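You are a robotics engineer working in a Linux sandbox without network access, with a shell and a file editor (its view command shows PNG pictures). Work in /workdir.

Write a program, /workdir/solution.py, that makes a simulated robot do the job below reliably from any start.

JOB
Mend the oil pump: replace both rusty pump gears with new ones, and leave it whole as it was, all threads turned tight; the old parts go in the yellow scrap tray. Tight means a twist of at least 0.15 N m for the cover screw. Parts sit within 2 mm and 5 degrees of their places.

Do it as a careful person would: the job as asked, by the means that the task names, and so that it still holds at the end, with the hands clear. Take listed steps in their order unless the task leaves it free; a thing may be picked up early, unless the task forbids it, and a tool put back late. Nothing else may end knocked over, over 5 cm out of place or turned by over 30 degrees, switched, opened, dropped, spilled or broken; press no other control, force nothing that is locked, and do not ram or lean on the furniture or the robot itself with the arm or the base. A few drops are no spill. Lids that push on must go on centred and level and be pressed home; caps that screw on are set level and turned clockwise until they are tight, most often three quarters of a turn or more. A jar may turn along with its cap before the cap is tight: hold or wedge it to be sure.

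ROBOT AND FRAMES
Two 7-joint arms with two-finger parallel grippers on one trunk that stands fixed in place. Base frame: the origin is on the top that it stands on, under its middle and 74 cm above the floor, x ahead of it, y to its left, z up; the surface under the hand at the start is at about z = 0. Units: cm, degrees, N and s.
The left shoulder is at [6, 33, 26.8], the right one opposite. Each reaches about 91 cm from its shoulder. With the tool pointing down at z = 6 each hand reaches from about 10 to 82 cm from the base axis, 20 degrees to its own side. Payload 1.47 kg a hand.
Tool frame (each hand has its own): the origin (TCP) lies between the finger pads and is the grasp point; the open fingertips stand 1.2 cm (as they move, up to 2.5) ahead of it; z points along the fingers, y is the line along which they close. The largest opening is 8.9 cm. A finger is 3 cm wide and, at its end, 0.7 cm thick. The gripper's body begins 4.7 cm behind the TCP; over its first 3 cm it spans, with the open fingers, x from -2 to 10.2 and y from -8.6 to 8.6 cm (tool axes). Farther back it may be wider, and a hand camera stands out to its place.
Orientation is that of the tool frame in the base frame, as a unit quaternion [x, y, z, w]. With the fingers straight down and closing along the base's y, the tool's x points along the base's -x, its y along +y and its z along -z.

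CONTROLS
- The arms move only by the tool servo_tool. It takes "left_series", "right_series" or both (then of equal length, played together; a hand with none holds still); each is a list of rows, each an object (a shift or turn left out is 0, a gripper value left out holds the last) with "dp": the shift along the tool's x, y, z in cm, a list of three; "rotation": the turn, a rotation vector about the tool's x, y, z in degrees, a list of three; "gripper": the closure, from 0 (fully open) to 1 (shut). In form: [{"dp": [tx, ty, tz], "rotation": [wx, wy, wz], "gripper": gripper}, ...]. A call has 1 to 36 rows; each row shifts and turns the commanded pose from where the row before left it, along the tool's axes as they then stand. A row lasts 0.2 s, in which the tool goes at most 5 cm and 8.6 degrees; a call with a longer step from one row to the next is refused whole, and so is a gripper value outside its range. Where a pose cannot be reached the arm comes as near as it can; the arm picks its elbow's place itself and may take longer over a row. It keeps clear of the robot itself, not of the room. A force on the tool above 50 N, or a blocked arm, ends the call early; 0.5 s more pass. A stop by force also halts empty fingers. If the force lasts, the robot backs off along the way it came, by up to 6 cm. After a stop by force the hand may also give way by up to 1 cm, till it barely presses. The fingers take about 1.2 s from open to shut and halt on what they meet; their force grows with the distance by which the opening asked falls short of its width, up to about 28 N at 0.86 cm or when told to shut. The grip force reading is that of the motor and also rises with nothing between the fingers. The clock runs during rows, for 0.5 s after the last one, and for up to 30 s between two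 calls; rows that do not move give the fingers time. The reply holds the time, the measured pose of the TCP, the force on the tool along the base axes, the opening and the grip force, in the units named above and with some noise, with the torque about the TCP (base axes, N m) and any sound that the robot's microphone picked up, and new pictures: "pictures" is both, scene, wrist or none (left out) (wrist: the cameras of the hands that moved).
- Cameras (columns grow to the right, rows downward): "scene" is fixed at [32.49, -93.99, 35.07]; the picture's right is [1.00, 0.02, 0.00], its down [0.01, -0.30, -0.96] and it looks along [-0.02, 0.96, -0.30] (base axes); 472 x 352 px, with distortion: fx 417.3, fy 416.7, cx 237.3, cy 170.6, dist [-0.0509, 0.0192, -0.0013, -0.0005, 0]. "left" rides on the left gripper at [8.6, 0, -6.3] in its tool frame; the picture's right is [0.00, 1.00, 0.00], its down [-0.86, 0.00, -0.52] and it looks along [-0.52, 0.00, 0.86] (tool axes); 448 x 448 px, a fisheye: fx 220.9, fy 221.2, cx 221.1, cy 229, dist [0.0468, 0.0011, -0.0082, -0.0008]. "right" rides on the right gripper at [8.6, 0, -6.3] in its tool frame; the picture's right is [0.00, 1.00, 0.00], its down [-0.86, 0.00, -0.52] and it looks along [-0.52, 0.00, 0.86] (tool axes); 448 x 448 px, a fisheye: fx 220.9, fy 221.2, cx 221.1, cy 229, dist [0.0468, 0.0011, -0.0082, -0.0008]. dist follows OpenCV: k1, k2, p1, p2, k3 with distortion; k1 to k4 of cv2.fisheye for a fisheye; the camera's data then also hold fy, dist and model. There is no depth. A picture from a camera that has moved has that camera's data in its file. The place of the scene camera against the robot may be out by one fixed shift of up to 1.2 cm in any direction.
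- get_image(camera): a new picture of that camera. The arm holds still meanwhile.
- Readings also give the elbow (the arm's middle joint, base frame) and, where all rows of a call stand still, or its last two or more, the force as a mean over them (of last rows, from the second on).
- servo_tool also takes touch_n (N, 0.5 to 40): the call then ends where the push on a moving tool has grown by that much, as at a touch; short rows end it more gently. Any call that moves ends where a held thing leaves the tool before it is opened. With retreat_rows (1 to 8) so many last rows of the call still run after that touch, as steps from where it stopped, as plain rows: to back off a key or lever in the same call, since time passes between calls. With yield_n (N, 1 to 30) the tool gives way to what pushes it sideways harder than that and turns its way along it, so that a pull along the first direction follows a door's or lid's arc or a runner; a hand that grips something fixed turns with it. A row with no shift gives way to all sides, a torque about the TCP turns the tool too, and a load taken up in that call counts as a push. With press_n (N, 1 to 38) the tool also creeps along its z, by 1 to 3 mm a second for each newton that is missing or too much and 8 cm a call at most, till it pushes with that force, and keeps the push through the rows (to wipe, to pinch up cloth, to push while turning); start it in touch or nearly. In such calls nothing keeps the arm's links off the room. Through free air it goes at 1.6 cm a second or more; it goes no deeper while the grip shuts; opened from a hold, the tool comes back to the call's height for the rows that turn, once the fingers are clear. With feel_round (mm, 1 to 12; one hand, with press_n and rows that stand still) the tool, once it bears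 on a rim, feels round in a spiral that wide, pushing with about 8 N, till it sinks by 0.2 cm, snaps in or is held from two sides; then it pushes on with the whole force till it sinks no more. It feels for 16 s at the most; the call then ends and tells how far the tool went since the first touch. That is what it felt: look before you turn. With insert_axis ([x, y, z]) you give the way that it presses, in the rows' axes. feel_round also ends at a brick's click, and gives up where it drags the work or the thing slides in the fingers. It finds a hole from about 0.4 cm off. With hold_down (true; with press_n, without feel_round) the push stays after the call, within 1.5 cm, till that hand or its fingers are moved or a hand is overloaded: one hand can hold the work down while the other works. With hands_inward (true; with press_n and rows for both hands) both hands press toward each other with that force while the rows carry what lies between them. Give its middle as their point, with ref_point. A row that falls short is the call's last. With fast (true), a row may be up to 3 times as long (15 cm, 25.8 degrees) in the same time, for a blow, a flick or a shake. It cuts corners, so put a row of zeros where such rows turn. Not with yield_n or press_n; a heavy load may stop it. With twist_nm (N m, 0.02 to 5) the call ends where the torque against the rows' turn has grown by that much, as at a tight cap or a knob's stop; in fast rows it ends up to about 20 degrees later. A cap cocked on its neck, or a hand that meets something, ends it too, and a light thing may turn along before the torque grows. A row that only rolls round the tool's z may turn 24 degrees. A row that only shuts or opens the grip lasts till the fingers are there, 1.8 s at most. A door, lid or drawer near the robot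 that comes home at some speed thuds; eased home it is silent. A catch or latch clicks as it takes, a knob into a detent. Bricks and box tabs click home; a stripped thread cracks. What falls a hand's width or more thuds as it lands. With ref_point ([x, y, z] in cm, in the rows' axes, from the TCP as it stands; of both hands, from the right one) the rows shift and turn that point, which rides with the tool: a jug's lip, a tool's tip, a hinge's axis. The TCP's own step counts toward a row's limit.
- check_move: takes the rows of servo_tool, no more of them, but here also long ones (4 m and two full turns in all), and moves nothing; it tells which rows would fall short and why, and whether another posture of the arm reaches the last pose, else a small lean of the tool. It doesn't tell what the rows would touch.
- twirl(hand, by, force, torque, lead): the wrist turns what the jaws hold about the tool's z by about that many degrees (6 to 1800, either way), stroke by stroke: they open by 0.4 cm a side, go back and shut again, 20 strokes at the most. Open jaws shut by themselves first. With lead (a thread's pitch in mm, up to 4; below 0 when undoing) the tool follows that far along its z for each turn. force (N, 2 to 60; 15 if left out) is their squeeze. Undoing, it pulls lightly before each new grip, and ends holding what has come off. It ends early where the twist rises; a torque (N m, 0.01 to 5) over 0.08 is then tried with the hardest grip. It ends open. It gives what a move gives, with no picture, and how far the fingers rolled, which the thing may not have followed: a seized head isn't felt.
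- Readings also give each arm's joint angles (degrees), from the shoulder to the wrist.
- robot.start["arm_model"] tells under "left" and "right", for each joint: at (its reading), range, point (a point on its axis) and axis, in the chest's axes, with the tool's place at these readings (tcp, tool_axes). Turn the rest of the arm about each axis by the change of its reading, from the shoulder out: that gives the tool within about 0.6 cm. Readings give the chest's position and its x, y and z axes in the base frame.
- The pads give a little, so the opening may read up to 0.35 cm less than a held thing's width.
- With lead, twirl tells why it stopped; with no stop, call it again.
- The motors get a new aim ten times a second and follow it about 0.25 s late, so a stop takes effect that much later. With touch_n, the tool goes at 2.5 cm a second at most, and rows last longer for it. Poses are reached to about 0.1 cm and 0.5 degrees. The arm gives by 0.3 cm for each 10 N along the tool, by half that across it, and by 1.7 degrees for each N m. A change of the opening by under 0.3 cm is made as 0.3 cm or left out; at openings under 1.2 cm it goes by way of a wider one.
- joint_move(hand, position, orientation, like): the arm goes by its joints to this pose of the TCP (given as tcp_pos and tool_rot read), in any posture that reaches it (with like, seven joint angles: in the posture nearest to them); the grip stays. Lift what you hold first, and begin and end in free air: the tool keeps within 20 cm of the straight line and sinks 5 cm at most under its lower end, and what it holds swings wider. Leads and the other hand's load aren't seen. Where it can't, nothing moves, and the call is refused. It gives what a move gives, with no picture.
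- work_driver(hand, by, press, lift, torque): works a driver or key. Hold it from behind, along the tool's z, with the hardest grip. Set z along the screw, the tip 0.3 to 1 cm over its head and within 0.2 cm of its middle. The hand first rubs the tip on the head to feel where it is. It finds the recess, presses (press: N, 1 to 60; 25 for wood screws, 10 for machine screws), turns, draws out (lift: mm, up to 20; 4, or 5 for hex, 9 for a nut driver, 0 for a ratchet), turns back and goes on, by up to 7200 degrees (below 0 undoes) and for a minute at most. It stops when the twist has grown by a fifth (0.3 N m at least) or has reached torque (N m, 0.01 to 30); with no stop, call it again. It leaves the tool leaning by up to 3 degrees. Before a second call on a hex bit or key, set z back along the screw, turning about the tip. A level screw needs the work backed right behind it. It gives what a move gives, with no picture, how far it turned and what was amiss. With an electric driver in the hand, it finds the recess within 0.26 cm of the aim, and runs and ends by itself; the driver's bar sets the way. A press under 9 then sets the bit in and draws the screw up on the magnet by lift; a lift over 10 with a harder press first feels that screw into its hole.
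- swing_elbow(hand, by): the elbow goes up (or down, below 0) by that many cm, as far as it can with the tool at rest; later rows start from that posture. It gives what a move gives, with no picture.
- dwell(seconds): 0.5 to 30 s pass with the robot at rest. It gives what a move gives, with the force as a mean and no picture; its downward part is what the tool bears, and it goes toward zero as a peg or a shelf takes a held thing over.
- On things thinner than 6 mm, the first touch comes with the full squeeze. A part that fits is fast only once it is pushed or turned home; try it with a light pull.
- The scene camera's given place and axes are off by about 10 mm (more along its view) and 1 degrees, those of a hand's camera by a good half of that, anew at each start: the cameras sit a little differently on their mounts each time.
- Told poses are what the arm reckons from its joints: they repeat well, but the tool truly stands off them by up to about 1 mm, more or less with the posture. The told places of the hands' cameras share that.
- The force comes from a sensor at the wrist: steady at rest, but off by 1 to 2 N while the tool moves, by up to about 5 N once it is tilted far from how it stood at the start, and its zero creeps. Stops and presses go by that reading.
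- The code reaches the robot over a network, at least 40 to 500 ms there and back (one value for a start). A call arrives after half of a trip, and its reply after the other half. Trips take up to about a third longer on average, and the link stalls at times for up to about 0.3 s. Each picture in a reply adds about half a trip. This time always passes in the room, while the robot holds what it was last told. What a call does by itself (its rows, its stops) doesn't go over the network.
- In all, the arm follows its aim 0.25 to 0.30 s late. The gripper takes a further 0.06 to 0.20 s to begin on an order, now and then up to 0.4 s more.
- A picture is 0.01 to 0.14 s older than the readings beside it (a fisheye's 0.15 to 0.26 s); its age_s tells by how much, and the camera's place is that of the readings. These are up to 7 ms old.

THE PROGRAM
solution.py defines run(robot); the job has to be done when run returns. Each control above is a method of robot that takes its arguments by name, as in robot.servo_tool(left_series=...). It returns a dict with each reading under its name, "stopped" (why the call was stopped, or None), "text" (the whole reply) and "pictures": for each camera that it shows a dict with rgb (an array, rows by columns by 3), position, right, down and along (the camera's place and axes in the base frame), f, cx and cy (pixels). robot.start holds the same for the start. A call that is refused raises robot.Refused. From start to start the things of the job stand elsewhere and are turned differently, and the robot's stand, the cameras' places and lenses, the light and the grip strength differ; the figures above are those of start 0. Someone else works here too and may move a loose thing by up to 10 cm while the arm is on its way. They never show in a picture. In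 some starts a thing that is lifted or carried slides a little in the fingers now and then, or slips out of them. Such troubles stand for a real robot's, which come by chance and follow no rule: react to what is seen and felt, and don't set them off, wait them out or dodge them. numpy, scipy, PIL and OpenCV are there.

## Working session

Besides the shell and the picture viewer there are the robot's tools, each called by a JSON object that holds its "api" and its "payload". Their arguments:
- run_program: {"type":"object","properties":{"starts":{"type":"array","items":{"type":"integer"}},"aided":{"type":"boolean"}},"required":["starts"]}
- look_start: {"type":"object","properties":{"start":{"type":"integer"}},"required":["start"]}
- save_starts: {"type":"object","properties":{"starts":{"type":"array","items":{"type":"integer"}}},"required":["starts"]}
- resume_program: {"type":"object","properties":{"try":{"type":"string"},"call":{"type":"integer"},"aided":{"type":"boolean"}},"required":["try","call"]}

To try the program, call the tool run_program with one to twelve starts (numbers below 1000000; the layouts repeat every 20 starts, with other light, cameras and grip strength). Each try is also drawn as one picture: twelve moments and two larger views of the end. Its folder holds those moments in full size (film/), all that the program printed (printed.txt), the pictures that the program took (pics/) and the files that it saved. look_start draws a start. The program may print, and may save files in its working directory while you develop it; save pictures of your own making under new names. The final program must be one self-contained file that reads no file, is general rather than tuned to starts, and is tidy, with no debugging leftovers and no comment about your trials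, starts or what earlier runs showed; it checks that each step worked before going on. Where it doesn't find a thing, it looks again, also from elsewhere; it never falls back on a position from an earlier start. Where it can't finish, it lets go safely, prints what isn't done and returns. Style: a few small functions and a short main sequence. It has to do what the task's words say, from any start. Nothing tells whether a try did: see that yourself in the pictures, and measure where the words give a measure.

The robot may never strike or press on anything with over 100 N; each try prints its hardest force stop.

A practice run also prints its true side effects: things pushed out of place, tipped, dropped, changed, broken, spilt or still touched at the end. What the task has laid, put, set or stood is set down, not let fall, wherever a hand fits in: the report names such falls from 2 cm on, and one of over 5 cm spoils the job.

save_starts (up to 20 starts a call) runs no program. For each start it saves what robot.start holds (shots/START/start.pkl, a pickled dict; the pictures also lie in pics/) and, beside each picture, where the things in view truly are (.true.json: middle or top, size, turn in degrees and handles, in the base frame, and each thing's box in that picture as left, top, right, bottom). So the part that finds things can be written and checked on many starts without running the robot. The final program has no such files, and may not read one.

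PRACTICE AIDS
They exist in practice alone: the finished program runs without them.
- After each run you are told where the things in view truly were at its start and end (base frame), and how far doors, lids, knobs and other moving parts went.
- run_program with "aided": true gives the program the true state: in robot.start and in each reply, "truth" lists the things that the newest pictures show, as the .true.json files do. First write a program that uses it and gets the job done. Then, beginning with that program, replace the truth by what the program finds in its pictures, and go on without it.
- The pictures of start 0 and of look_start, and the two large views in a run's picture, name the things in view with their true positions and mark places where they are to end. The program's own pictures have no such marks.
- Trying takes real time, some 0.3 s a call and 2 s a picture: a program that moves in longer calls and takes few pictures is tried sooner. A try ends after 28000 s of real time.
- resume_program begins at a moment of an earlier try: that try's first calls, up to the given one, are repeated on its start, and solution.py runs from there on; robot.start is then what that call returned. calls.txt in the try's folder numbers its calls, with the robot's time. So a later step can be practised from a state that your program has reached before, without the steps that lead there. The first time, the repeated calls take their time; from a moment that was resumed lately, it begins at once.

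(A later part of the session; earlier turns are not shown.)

View /workdir/v/scenes0.png

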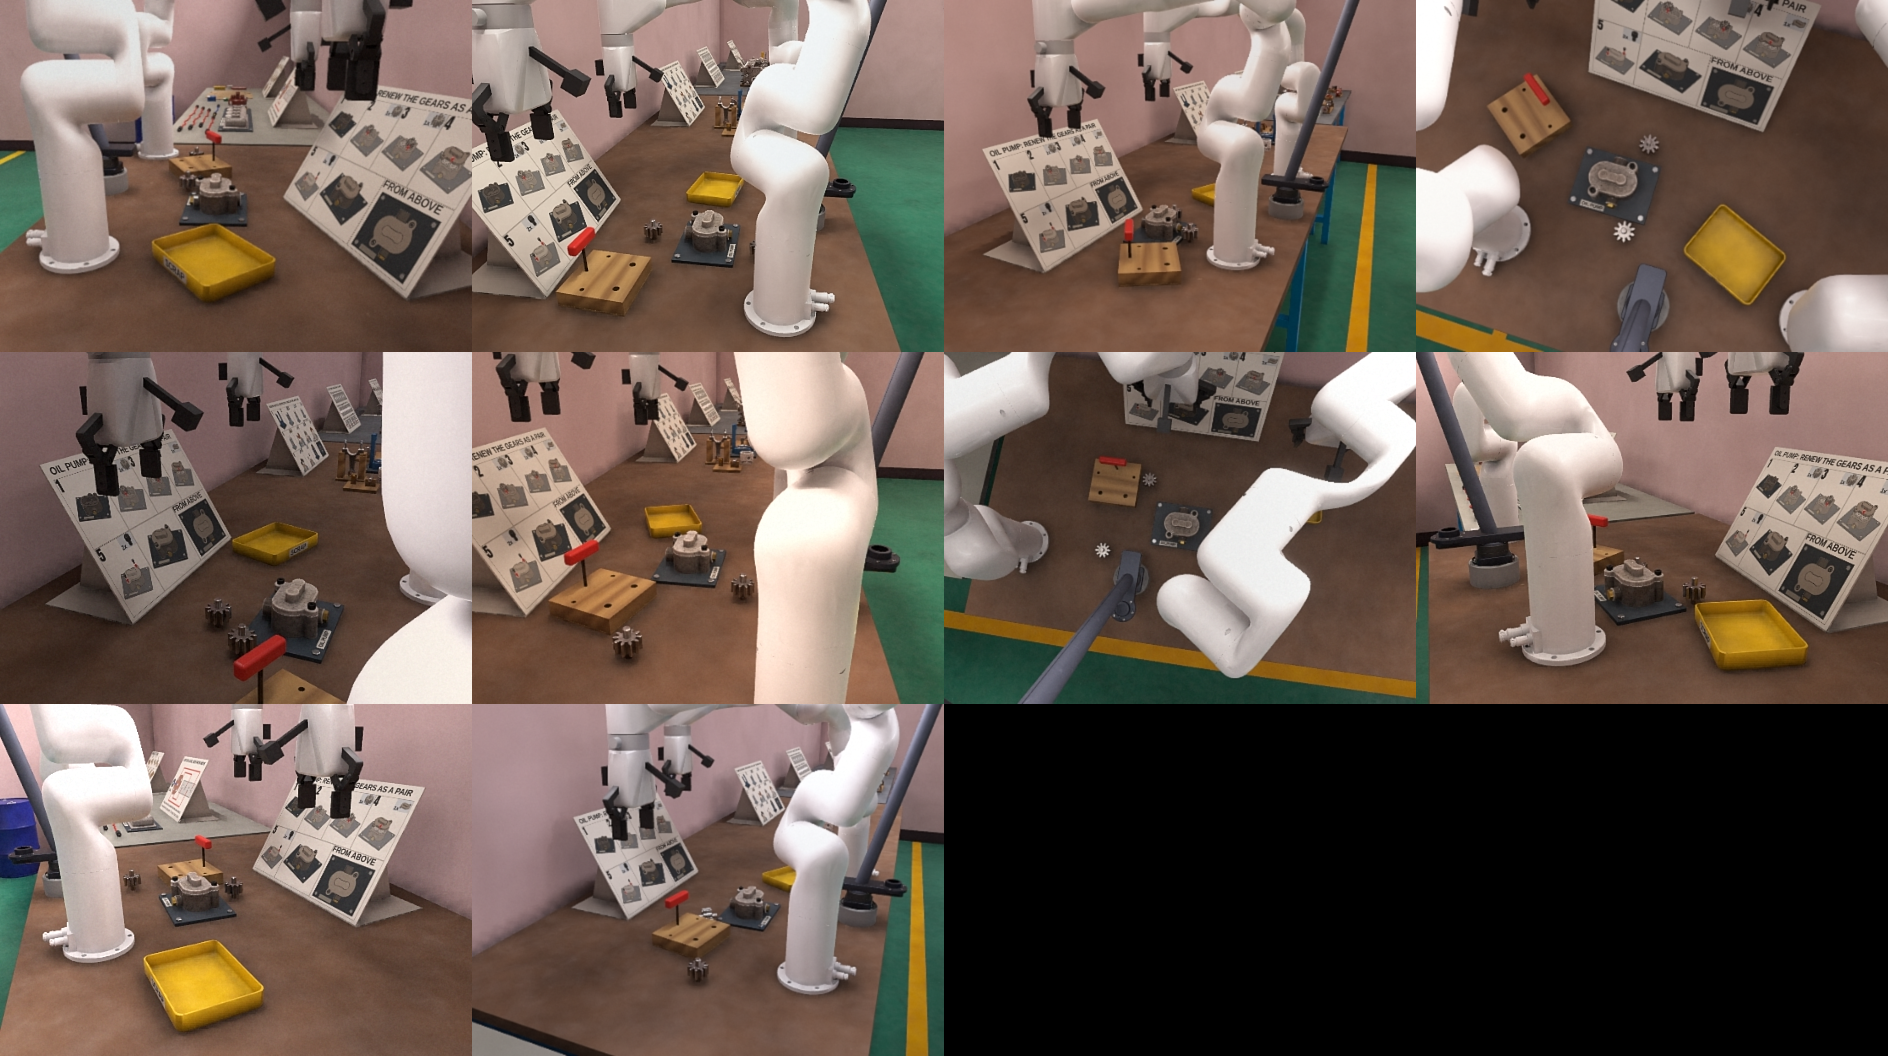

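View /workdir/v/scenes1.png

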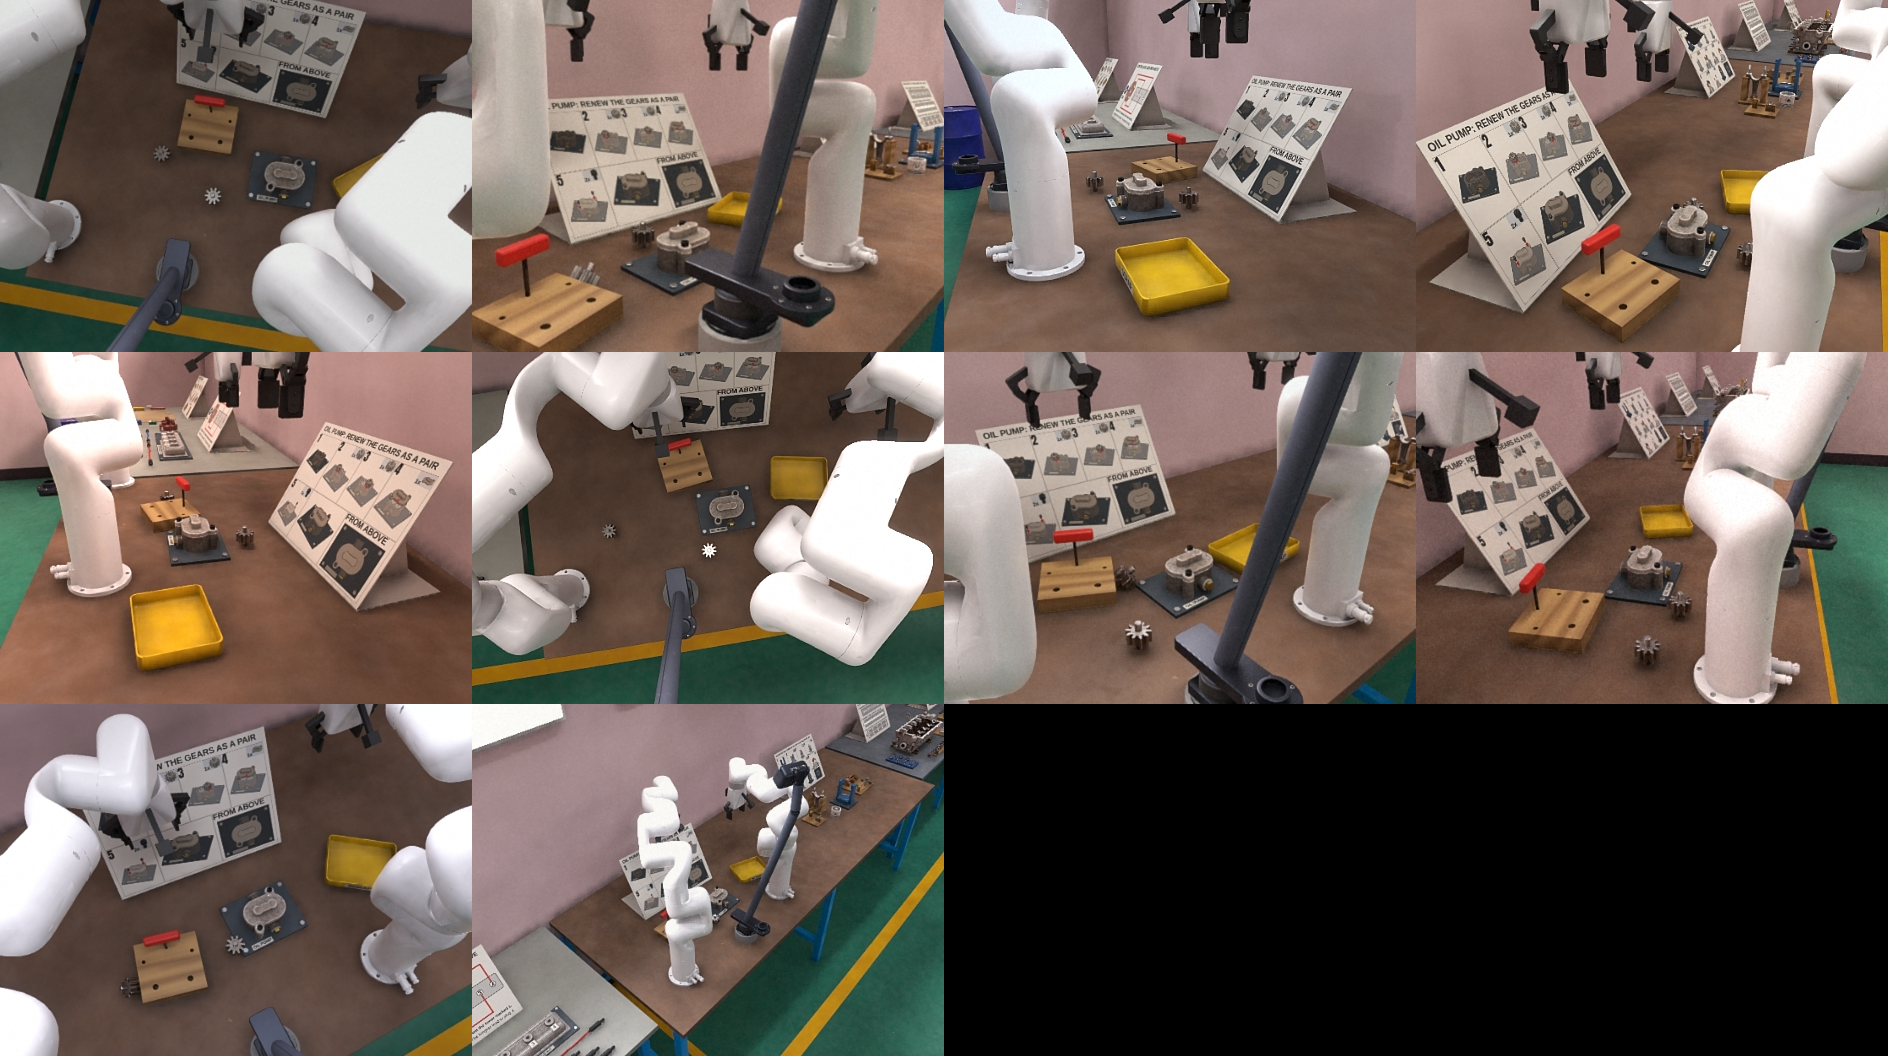

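```bash
cd /workdir; mkdir -p dev; cat > dev/lib0.py <<'EOF'
import numpy as np, cv2, pickle
from scipy.spatial.transform import Rotation as Rot

def down(yaw=0., tilt=0.):
    """tool pointing down; yaw about base z; tilt>0 swings the fingers outward (towards -x tool)"""
    return Rot.from_euler('z', yaw, degrees=True).as_matrix() @ np.diag([-1.,1,-1]) @ Rot.from_euler('y', -tilt, degrees=True).as_matrix()

class Arm:
    def __init__(s, robot, hand, shared):
        s.robot, s.hand, s.sh = robot, hand, shared
    @property
    def r(s): return s.sh['r']
    def get(s,k): return s.sh['r'][f'{s.hand}_{k}']
    @property
    def p(s): return np.array(s.get('tcp_pos'),float)
    @property
    def R(s): return Rot.from_quat(s.get('tool_rot')).as_matrix()
    def keep(s, r):
        s.sh['r'] = {**s.sh['r'], **r}
        return r
    def rows(s, p, R, step=4.5, ang=8., n=None):
        p0,R0=s.p,s.R
        rv=Rot.from_matrix(R0.T@R).as_rotvec(degrees=True)
        d=np.array(p,float)-p0
        n=n or max(1,int(np.ceil(max(np.linalg.norm(d)/step,np.linalg.norm(rv)/ang))))
        out=[];Rc=R0
        for i in range(n):
            out.append({'dp':(Rc.T@d/n).tolist(),'rotation':(rv/n).tolist()})
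            Rc=Rc@Rot.from_rotvec(rv/n,degrees=True).as_matrix()
        return out
    def servo(s, rows, **kw):
        return s.keep(s.robot.servo_tool(**{s.hand+'_series':rows},**kw))
    def move(s,p,R=None,step=4.5,ang=8.,g=None,**kw):
        R=s.R if R is None else R
        rows=s.rows(p,R,step,ang)
        if g is not None: rows[0]['gripper']=g
        while len(rows)>36:
            s.servo(rows[:36]); rows=rows[36:]
        r=s.servo(rows,**kw)
        s.log('move',np.round(p,2))
        return r
    def grip(s,g,**kw):
        r=s.servo([{'gripper':g}],**kw); s.log('grip',g); return r
    def log(s,*a):
        print(s.hand,*a,'->',s.p,'w',s.get('width'),'ff',s.get('finger_force'),'F',s.get('contact_force'),'T',s.get('wrist_torque'),'J',s.get('joint angles'),'stop',s.r.get('stopped'),'t',s.r['time'])
    def shot(s):
        r=s.robot.get_image(camera=s.hand)
        return r['pictures'][s.hand]

def arms(robot):
    sh={'r':dict(robot.start)}
    return Arm(robot,'left',sh),Arm(robot,'right',sh)
def truth(r,name):
    return [t for t in r['truth'] if t['name']==name and 'centre' in t]
EOF
cat > dev/e1.py <<'EOF'
def run(robot):
    L,R=arms(robot)
    print(robot.start.get('truth'))
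    r=L.move([44,0,36],down(0)); print(r['text']); print(r.keys())
    # leaflet
    r=R.move([36,-30,32],down(0,20))
    r=R.move([46,-30,24],down(19,30),pictures='wrist'); print(r['text'])
    r=R.move([43,-18,24],down(19,30),pictures='wrist')
    r=R.move([42,-29,12],down(19,30),pictures='wrist')
    r=R.move([39,-17,14],down(19,30),pictures='wrist')
    r=R.move([36,-12,22],down(0,0),pictures='wrist')
    r=R.move([29,-12,12],down(0,0),pictures='wrist')
    r=R.move([30,-12,10],down(0,-31),pictures='wrist')
    r=R.move([27,-12,12],down(0,0))
    r=R.move([27,-12,12],down(90,0),pictures='wrist')
    r=R.move([40,-40,30],down(0,0))
    r=L.move([30,14,22],down(0,0),pictures='wrist')
    r=L.move([27,14,15],down(0,0),pictures='wrist')
    r=L.move([20,-0.7,15],down(0,0),pictures='wrist')
    r=L.move([20,-0.7,8],down(0,0),pictures='wrist')
    print(r['text'])
    r=robot.get_image(camera='left'); print(r.keys(), r['text'])
EOF
cat dev/lib0.py dev/e1.py > solution.py
```

```text
(no output)
```

{"api": "run_program", "payload": {"starts": [0], "aided": true}}

```text
start 0: the program ran to its end; ended at 36 s after 17 calls; force stops 0; side effects: none; picture: runs/002_start0/film.png
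truly, at the start (base frame, cm): new pump gear middle [19.2, 23.3, 2.6], turned 179.0 degrees; new pump gear middle [19.8, -0.7, 2.6], turned 132.0 degrees; pump cover middle [27.2, -12.0, 6.1], turned -90.0 degrees; cover screw middle [23.7, -8.9, 5.4], turned -90.0 degrees; cover screw middle [30.7, -15.1, 5.4], turned -90.0 degrees; yellow scrap tray top [28.1, -35.9, 0.4], turned -52.0 degrees; leaflet middle [58.1, -21.6, 13.3], turned -71.0 degrees; red hex key middle [24.7, 15.6, 5.7], turned -63.0 degrees; yellow scrap tray middle [28.1, -35.9, 1.5], turned -52.0 degrees; gear board middle [21.0, 13.7, 1.6], turned -63.0 degrees
truly, at the end (base frame, cm): new pump gear middle [19.2, 23.3, 2.6], turned 179.0 degrees; new pump gear middle [19.8, -0.7, 2.6], turned 132.0 degrees; pump cover middle [27.2, -12.0, 6.1], turned -90.0 degrees; cover screw middle [23.7, -8.9, 5.4], turned -90.0 degrees; cover screw middle [30.7, -15.1, 5.4], turned -90.0 degrees; yellow scrap tray top [28.1, -35.9, 0.4], turned -52.0 degrees; gear board middle [21.0, 13.7, 1.6], turned -63.0 degrees; red hex key middle [24.7, 15.6, 5.7], turned -63.0 degrees; yellow scrap tray middle [28.1, -35.9, 1.5], turned -52.0 degrees; leaflet middle [58.1, -21.6, 13.3], turned -71.0 degrees
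> [ 36.06 -12.08  22.07] w 8.87 ff 0.0 F [-0.1, 0.3, -0.1] T [-0.03, -0.02, 0.0] J [-44.3, -53.8, 61.9, 134.2, 45.9, 81.7, 175.4] stop None t 14.0
right move [ 29 -12  12] -> [ 28.96 -11.92  12.09] w 8.87 ff 0.2 F [0.2, -0.1, 0.1] T [0.0, 0.06, 0.01] J [-32.1, -64.5, 69.9, 151.7, 60.9, 76.9, 174.9] stop None t 15.7
right move [ 30 -12  10] -> [ 29.98 -12.01   9.98] w 8.87 ff 0.0 F [-0.6, -0.1, -0.4] T [-0.01, -0.04, 0.0] J [-69.3, -45.7, 91.8, 130.7, 49.1, 92.7, 171.1] stop None t 17.8
right move [ 27 -12  12] -> [ 26.99 -11.99  11.96] w 8.87 ff 0.0 F [-0.1, 0.1, 0.1] T [-0.02, 0.0, 0.0] J [-29.3, -73.0, 69.2, 154.0, 64.0, 83.2, 175.4] stop None t 19.9
right move [ 27 -12  12] -> [ 27.04 -11.97  11.95] w 8.87 ff 0.1 F [-0.1, 0.1, 0.0] T [-0.03, -0.01, 0.0] J [-22.2, -57.1, 66.0, 155.3, 55.2, 69.6, 91.6] stop None t 23.4
right move [ 40 -40  30] -> [ 39.91 -39.95  30.13] w 8.87 ff 0.1 F [-0.3, 0.2, -0.1] T [-0.02, -0.04, 0.01] J [-76.7, -43.9, 46.6, 127.9, 30.6, 86.0, 138.3] stop None t 27.1
left move [30 14 22] -> [30.   14.01 22.03] w 8.87 ff 0.1 F [-0.1, 0.1, 0.1] T [-0.02, -0.01, 0.0] J [28.2, -32.9, 9.0, 147.7, 5.3, 64.9, -146.5] stop None t 29.5
left move [27 14 15] -> [26.92 14.02 15.03] w 8.87 ff 0.1 F [0.3, 0.1, 0.2] T [-0.01, 0.04, 0.0] J [31.0, -32.8, 11.5, 159.6, 7.6, 53.1, -143.9] stop None t 31.1
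left move [20.  -0.7 15. ] -> [19.96 -0.79 15.05] w 8.87 ff 0.0 F [0.0, 0.1, 0.0] T [-0.02, 0.0, 0.0] J [38.6, -15.6, 28.5, 144.8, 9.6, 49.5, -120.0] stop None t 33.3
left move [20.  -0.7  8. ] -> [20.02 -0.65  8.02] w 8.87 ff 0.2 F [0.0, 0.1, 0.2] T [-0.02, -0.01, -0.01] J [37.2, -5.2, 30.5, 149.8, 4.9, 34.7, -116.3] stop None t 35.0
time: 35.0
left_tcp_pos: [20.02, -0.65, 8.02]
left_tool_rot: [0.0, 1.0, -0.002, -0.001]
left_contact_force: [0.0, 0.1, 0.2]
left_wrist_torque: [-0.02, -0.01, -0.01]
left_width: 8.87
left_finger_force: 0.2
left_joint angles: [37.2, -5.2, 30.5, 149.8, 4.9, 34.7, -116.3]
left_elbow: [5.92, 29.79, 56.4]
right_tcp_pos: [39.91, -39.96, 30.13]
right_tool_rot: [-0.002, 1.0, 0.0, 0.003]
right_contact_force: [-0.2, 0.0, 0.0]
right_wrist_torque: [0.0, -0.03, -0.01]
right_width: 8.87
right_finger_force: 0.1
right_joint angles: [-76.6, -44.0, 46.5, 128.0, 30.5, 85.9, 138.2]
right_elbow: [5.6, -14.93, 50.41]
left joints allow a turn about the tool's z of: [60.0, -330.0]
chest position: [0.01, 0.01, 26.79]
chest axes: [[1.0, 0.0, 0.0], [0.0, 1.0, 0.0], [0.0, 0.0, 1.0]]
dict_keys(['stopped', 'text', 'taken', 'truth', 'pictures']) taken
```

```bash
cd /workdir; ls runs/002_start0 runs/002_start0/pics; cat runs/002_start0/calls.txt; head -c 6000 runs/002_start0/printed.txt | tail -c 4500; cat > dev/mont.py <<'EOF'
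import sys
from PIL import Image
def mont(files,out,cols=2,scale=2,rot=False,crop=None):
    ims=[Image.open(f).convert('RGB') if isinstance(f,str) else Image.fromarray(f) for f in files]
    if crop: ims=[i.crop(crop) for i in ims]
    if rot: ims=[i.rotate(180) for i in ims]
    ims=[i.resize((int(i.width*scale),int(i.height*scale)),Image.BICUBIC) for i in ims]
    w=max(i.width for i in ims);h=max(i.height for i in ims)
    W=Image.new('RGB',(w*min(cols,len(ims)),h*((len(ims)+cols-1)//cols)))
    for j,i in enumerate(ims): W.paste(i,((j%cols)*w,(j//cols)*h))
    W.save(out)
EOF
python3 -c "
import sys,glob; sys.path.insert(0,'dev')
from mont import *
f=sorted(glob.glob('runs/002_start0/pics/*right.png')); print(f)
f=[x for x in f if '000_' not in x]
mont(f[:4],'v/a.png',2,2,True)
mont(f[4:8],'v/b.png',2,1.7,True)
f=sorted(glob.glob('runs/002_start0/pics/*left.png'));f=[x for x in f if '000_' not in x]
mont(f[:4],'v/c.png',2,1.7,True)
"
```

```text
runs/002_start0:
calls.txt
film
film.png
pics
printed.txt
solution.py

runs/002_start0/pics:
000_left.json
000_left.png
000_right.json
000_right.png
000_scene.json
000_scene.png
003_right.json
003_right.png
005_right.json
005_right.png
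006_right.json
006_right.png
007_right.json
007_right.png
009_right.json
009_right.png
010_right.json
010_right.png
011_right.json
011_right.png
014_right.json
014_right.png
017_left.json
017_left.png
019_left.json
019_left.png
020_left.json
020_left.png
021_left.json
021_left.png
023_left.json
023_left.png
1 1.4 s servo_tool
2 3.6 s servo_tool
3 5.2 s servo_tool
4 7.1 s servo_tool
5 9.9 s servo_tool
6 11.7 s servo_tool
7 14.0 s servo_tool
8 15.7 s servo_tool
9 17.8 s servo_tool
10 19.9 s servo_tool
11 23.4 s servo_tool
12 27.1 s servo_tool
13 29.5 s servo_tool
14 31.1 s servo_tool
15 33.3 s servo_tool
16 35.0 s servo_tool
17 35.7 s get_image
 35.95]
left_tool_rot: [0.0, 1.0, 0.0, 0.0]
left_contact_force: [-0.1, 0.1, -0.4]
left_wrist_torque: [-0.01, -0.02, 0.0]
left_width: 8.87
left_finger_force: 0.0
left_joint angles: [28.4, 5.6, 13.5, 88.9, -1.3, 85.7, -138.0]
left_elbow: [12.39, 28.2, 55.5]
right_tcp_pos: [44.69, -46.92, 29.79]
right_tool_rot: [-0.001, 1.0, 0.0, 0.001]
right_contact_force: [0.0, -0.1, 0.0]
right_wrist_torque: [0.01, -0.01, 0.0]
right_width: 8.87
right_finger_force: 0.1
right_joint angles: [-69.5, -18.9, 43.1, 119.0, 13.3, 75.4, 148.6]
right_elbow: [7.3, -26.3, 55.78]
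left joints allow a turn about the tool's z of: [30.0, -310.0]
chest position: [0.01, 0.01, 26.79]
chest axes: [[1.0, 0.0, 0.0], [0.0, 1.0, 0.0], [0.0, 0.0, 1.0]]
dict_keys(['stopped', 'text', 'time', 'left_tcp_pos', 'left_tool_rot', 'left_contact_force', 'left_wrist_torque', 'left_width', 'left_finger_force', 'left_joint angles', 'left_elbow', 'right_tcp_pos', 'right_tool_rot', 'right_contact_force', 'right_wrist_torque', 'right_width', 'right_finger_force', 'right_joint angles', 'right_elbow', "left joints allow a turn about the tool's z of", 'chest position', 'chest axes', 'truth', 'pictures'])
right move [ 36 -30  32] -> [ 36.01 -29.99  31.93] w 8.87 ff 0.1 F [0.1, -0.5, 0.5] T [0.07, 0.05, 0.03] J [-44.8, -66.1, 30.5, 146.7, 37.6, 77.8, 151.0] stop None t 3.6
right move [ 46 -30  24] -> [ 46.   -30.05  23.98] w 8.87 ff 0.1 F [0.1, -0.3, -0.1] T [0.05, 0.0, 0.03] J [-43.7, -41.8, 41.0, 151.1, 56.0, 46.6, 122.1] stop None t 5.2
time: 5.2
left_tcp_pos: [44.01, -0.03, 35.96]
left_tool_rot: [0.0, 1.0, 0.0, 0.0]
left_contact_force: [0.1, 0.1, 0.0]
left_wrist_torque: [0.0, 0.01, 0.0]
left_width: 8.87
left_finger_force: 0.1
left_joint angles: [28.4, 5.6, 13.5, 88.8, -1.3, 85.8, -138.0]
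left_elbow: [12.39, 28.11, 55.5]
right_tcp_pos: [46.0, -30.05, 23.98]
right_tool_rot: [-0.158, 0.954, 0.043, 0.252]
right_contact_force: [0.1, -0.3, -0.1]
right_wrist_torque: [0.05, 0.0, 0.03]
right_width: 8.87
right_finger_force: 0.1
right_joint angles: [-43.7, -41.8, 41.0, 151.1, 56.0, 46.6, 122.1]
right_elbow: [-3.59, -19.09, 51.29]
right joints allow a turn about the tool's z of: [60.0, -360.0]
chest position: [0.01, 0.01, 26.79]
chest axes: [[1.0, 0.0, 0.0], [0.0, 1.0, 0.0], [0.0, 0.0, 1.0]]
right move [ 43 -18  24] -> [ 42.92 -17.89  23.99] w 8.87 ff 0.2 F [0.1, -0.6, 0.1] T [0.08, 0.01, 0.05] J [-33.1, -54.1, 51.7, 152.4, 61.3, 48.1, 139.9] stop None t 7.1
right move [ 42 -29  12] -> [ 42.03 -29.01  12.12] w 8.87 ff 0.1 F [0.0, -0.2, 0.4] T [0.02, 0.03, 0.02] J [-39.2, -32.5, 54.2, 163.8, 83.4, 26.5, 103.5] stop None t 9.9
right move [ 39 -17  14] -> [ 38.95 -17.03  13.96] w 8.87 ff 0.1 F [0.1, -0.5, 0.1] T [0.07, 0.01, 0.04] J [-20.6, -41.7, 62.1, 164.1, 75.6, 24.7, 137.2] stop None t 11.7
right move [ 36 -12  22] -> [ 36.06 -12.08  22.07] w 8.87 ff 0.0 F [-0.1, 0.3, -0.1] T [-0.03, -0.02, 0.0] J [-44.3, -53.8, 61.9, 134.2, 45.9, 81.7, 175.4] stop None t 14.0
right move [ 29 -12  12] -> [ 28.96 -11.92  12.09] w 8.87 ff 0.2 F [0.2, -0.1, 0.1] T [0.0, 0.06, 0.01] J [-32.1, -64.5, 69.9, 151.7, 60.9, 76.9, 174.9] stop None t 15.7
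right move [ 30 -12  10] -> [ 29.98 -12.01   9.98] w 8.87 ff 0.0 F [-0.6, -0.1, -0.4] T [-0.01, -0.04, 0.0] J [-69.3, -45.7, 91.8, 130.7, 49.1, 92.7, 171.1] stop None t 17.8
right move [ 27 -12  12] -> [ 26.99 -11.99  11.96] w 8.87 ff 0.0 F [-0.1, 0.1, 0.1] T [-0.02, 0.0, 0.0] J [-29.3, -73.0, 69.2, 154.0, 64.0, 83.2, 175.4] stop None t 19.9
right move [ 27 -12  12] -> [ 27.04 -11.97  11.95] w 8.87 ff 0.1 F [-0.1, 0.1, 0.0] T [-0.03, -0.01, 0.0] J [-22.2, -57.1, 66.0, 155.3, 55.2, 69.6, 91.6] stop None t 23.4
right move [ 40 -40  30] -> [ 39.91 -39.95  30.13] w 8.87 ff 0.1 F [-0.3, 0.2, -0.1] T [-0.02, -0.04, 0.01] J [-76.7, -43.9, 46.6, 127.9, 30.6, 86.0, 138.3] stop None t 27.1
left move [30 14 22] -> [30.   14.01 22.03] w 8.87 ff 0.1 F [-0.1, 0.1, 0.1] T [-0.02, -0.01, 0.0] J [28.2, -32.9, 9.0, 147.7, 5.3, 64.9, -146.5] stop None t 29.5
left move [27 14 15] -> [26.92 14.02 15.03] w 8.87 ff 0.1 F [0.3, 0.1, 0.2] T [-0.01, 0.04, 0.0] J [31.0, -32.8, 11.5, 159.6, 7.6, 53.1, -143.9] stop None t 31.1
left move [20.  -0.7 15. ] -> [19.96 -0.79 15.05] w 8.87 ff 0.0 F [0.0, 0.1, 0.0] T [-0.02, 0.0, 0.0] J [38.6, -15.6, 28.5, 144.8, 9.6, 49.5, -120.0] stop None t 33.3
left move [20.  -0.7  8. ] -> [20.02 -0.65  8.02] w 8.87 ff 0.2 F [0.0, 0.1, 0.2] T [-0.02, -0.01, -0.01] J [37.2, -5.2, 30.5, 149.8, 4.9, 34.7, -116.3] stop None t 35.0
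time: 35.0
left_tcp_pos: [20.02, -0.['runs/002_start0/pics/000_right.png', 'runs/002_start0/pics/003_right.png', 'runs/002_start0/pics/005_right.png', 'runs/002_start0/pics/006_right.png', 'runs/002_start0/pics/007_right.png', 'runs/002_start0/pics/009_right.png', 'runs/002_start0/pics/010_right.png', 'runs/002_start0/pics/011_right.png', 'runs/002_start0/pics/014_right.png']
```

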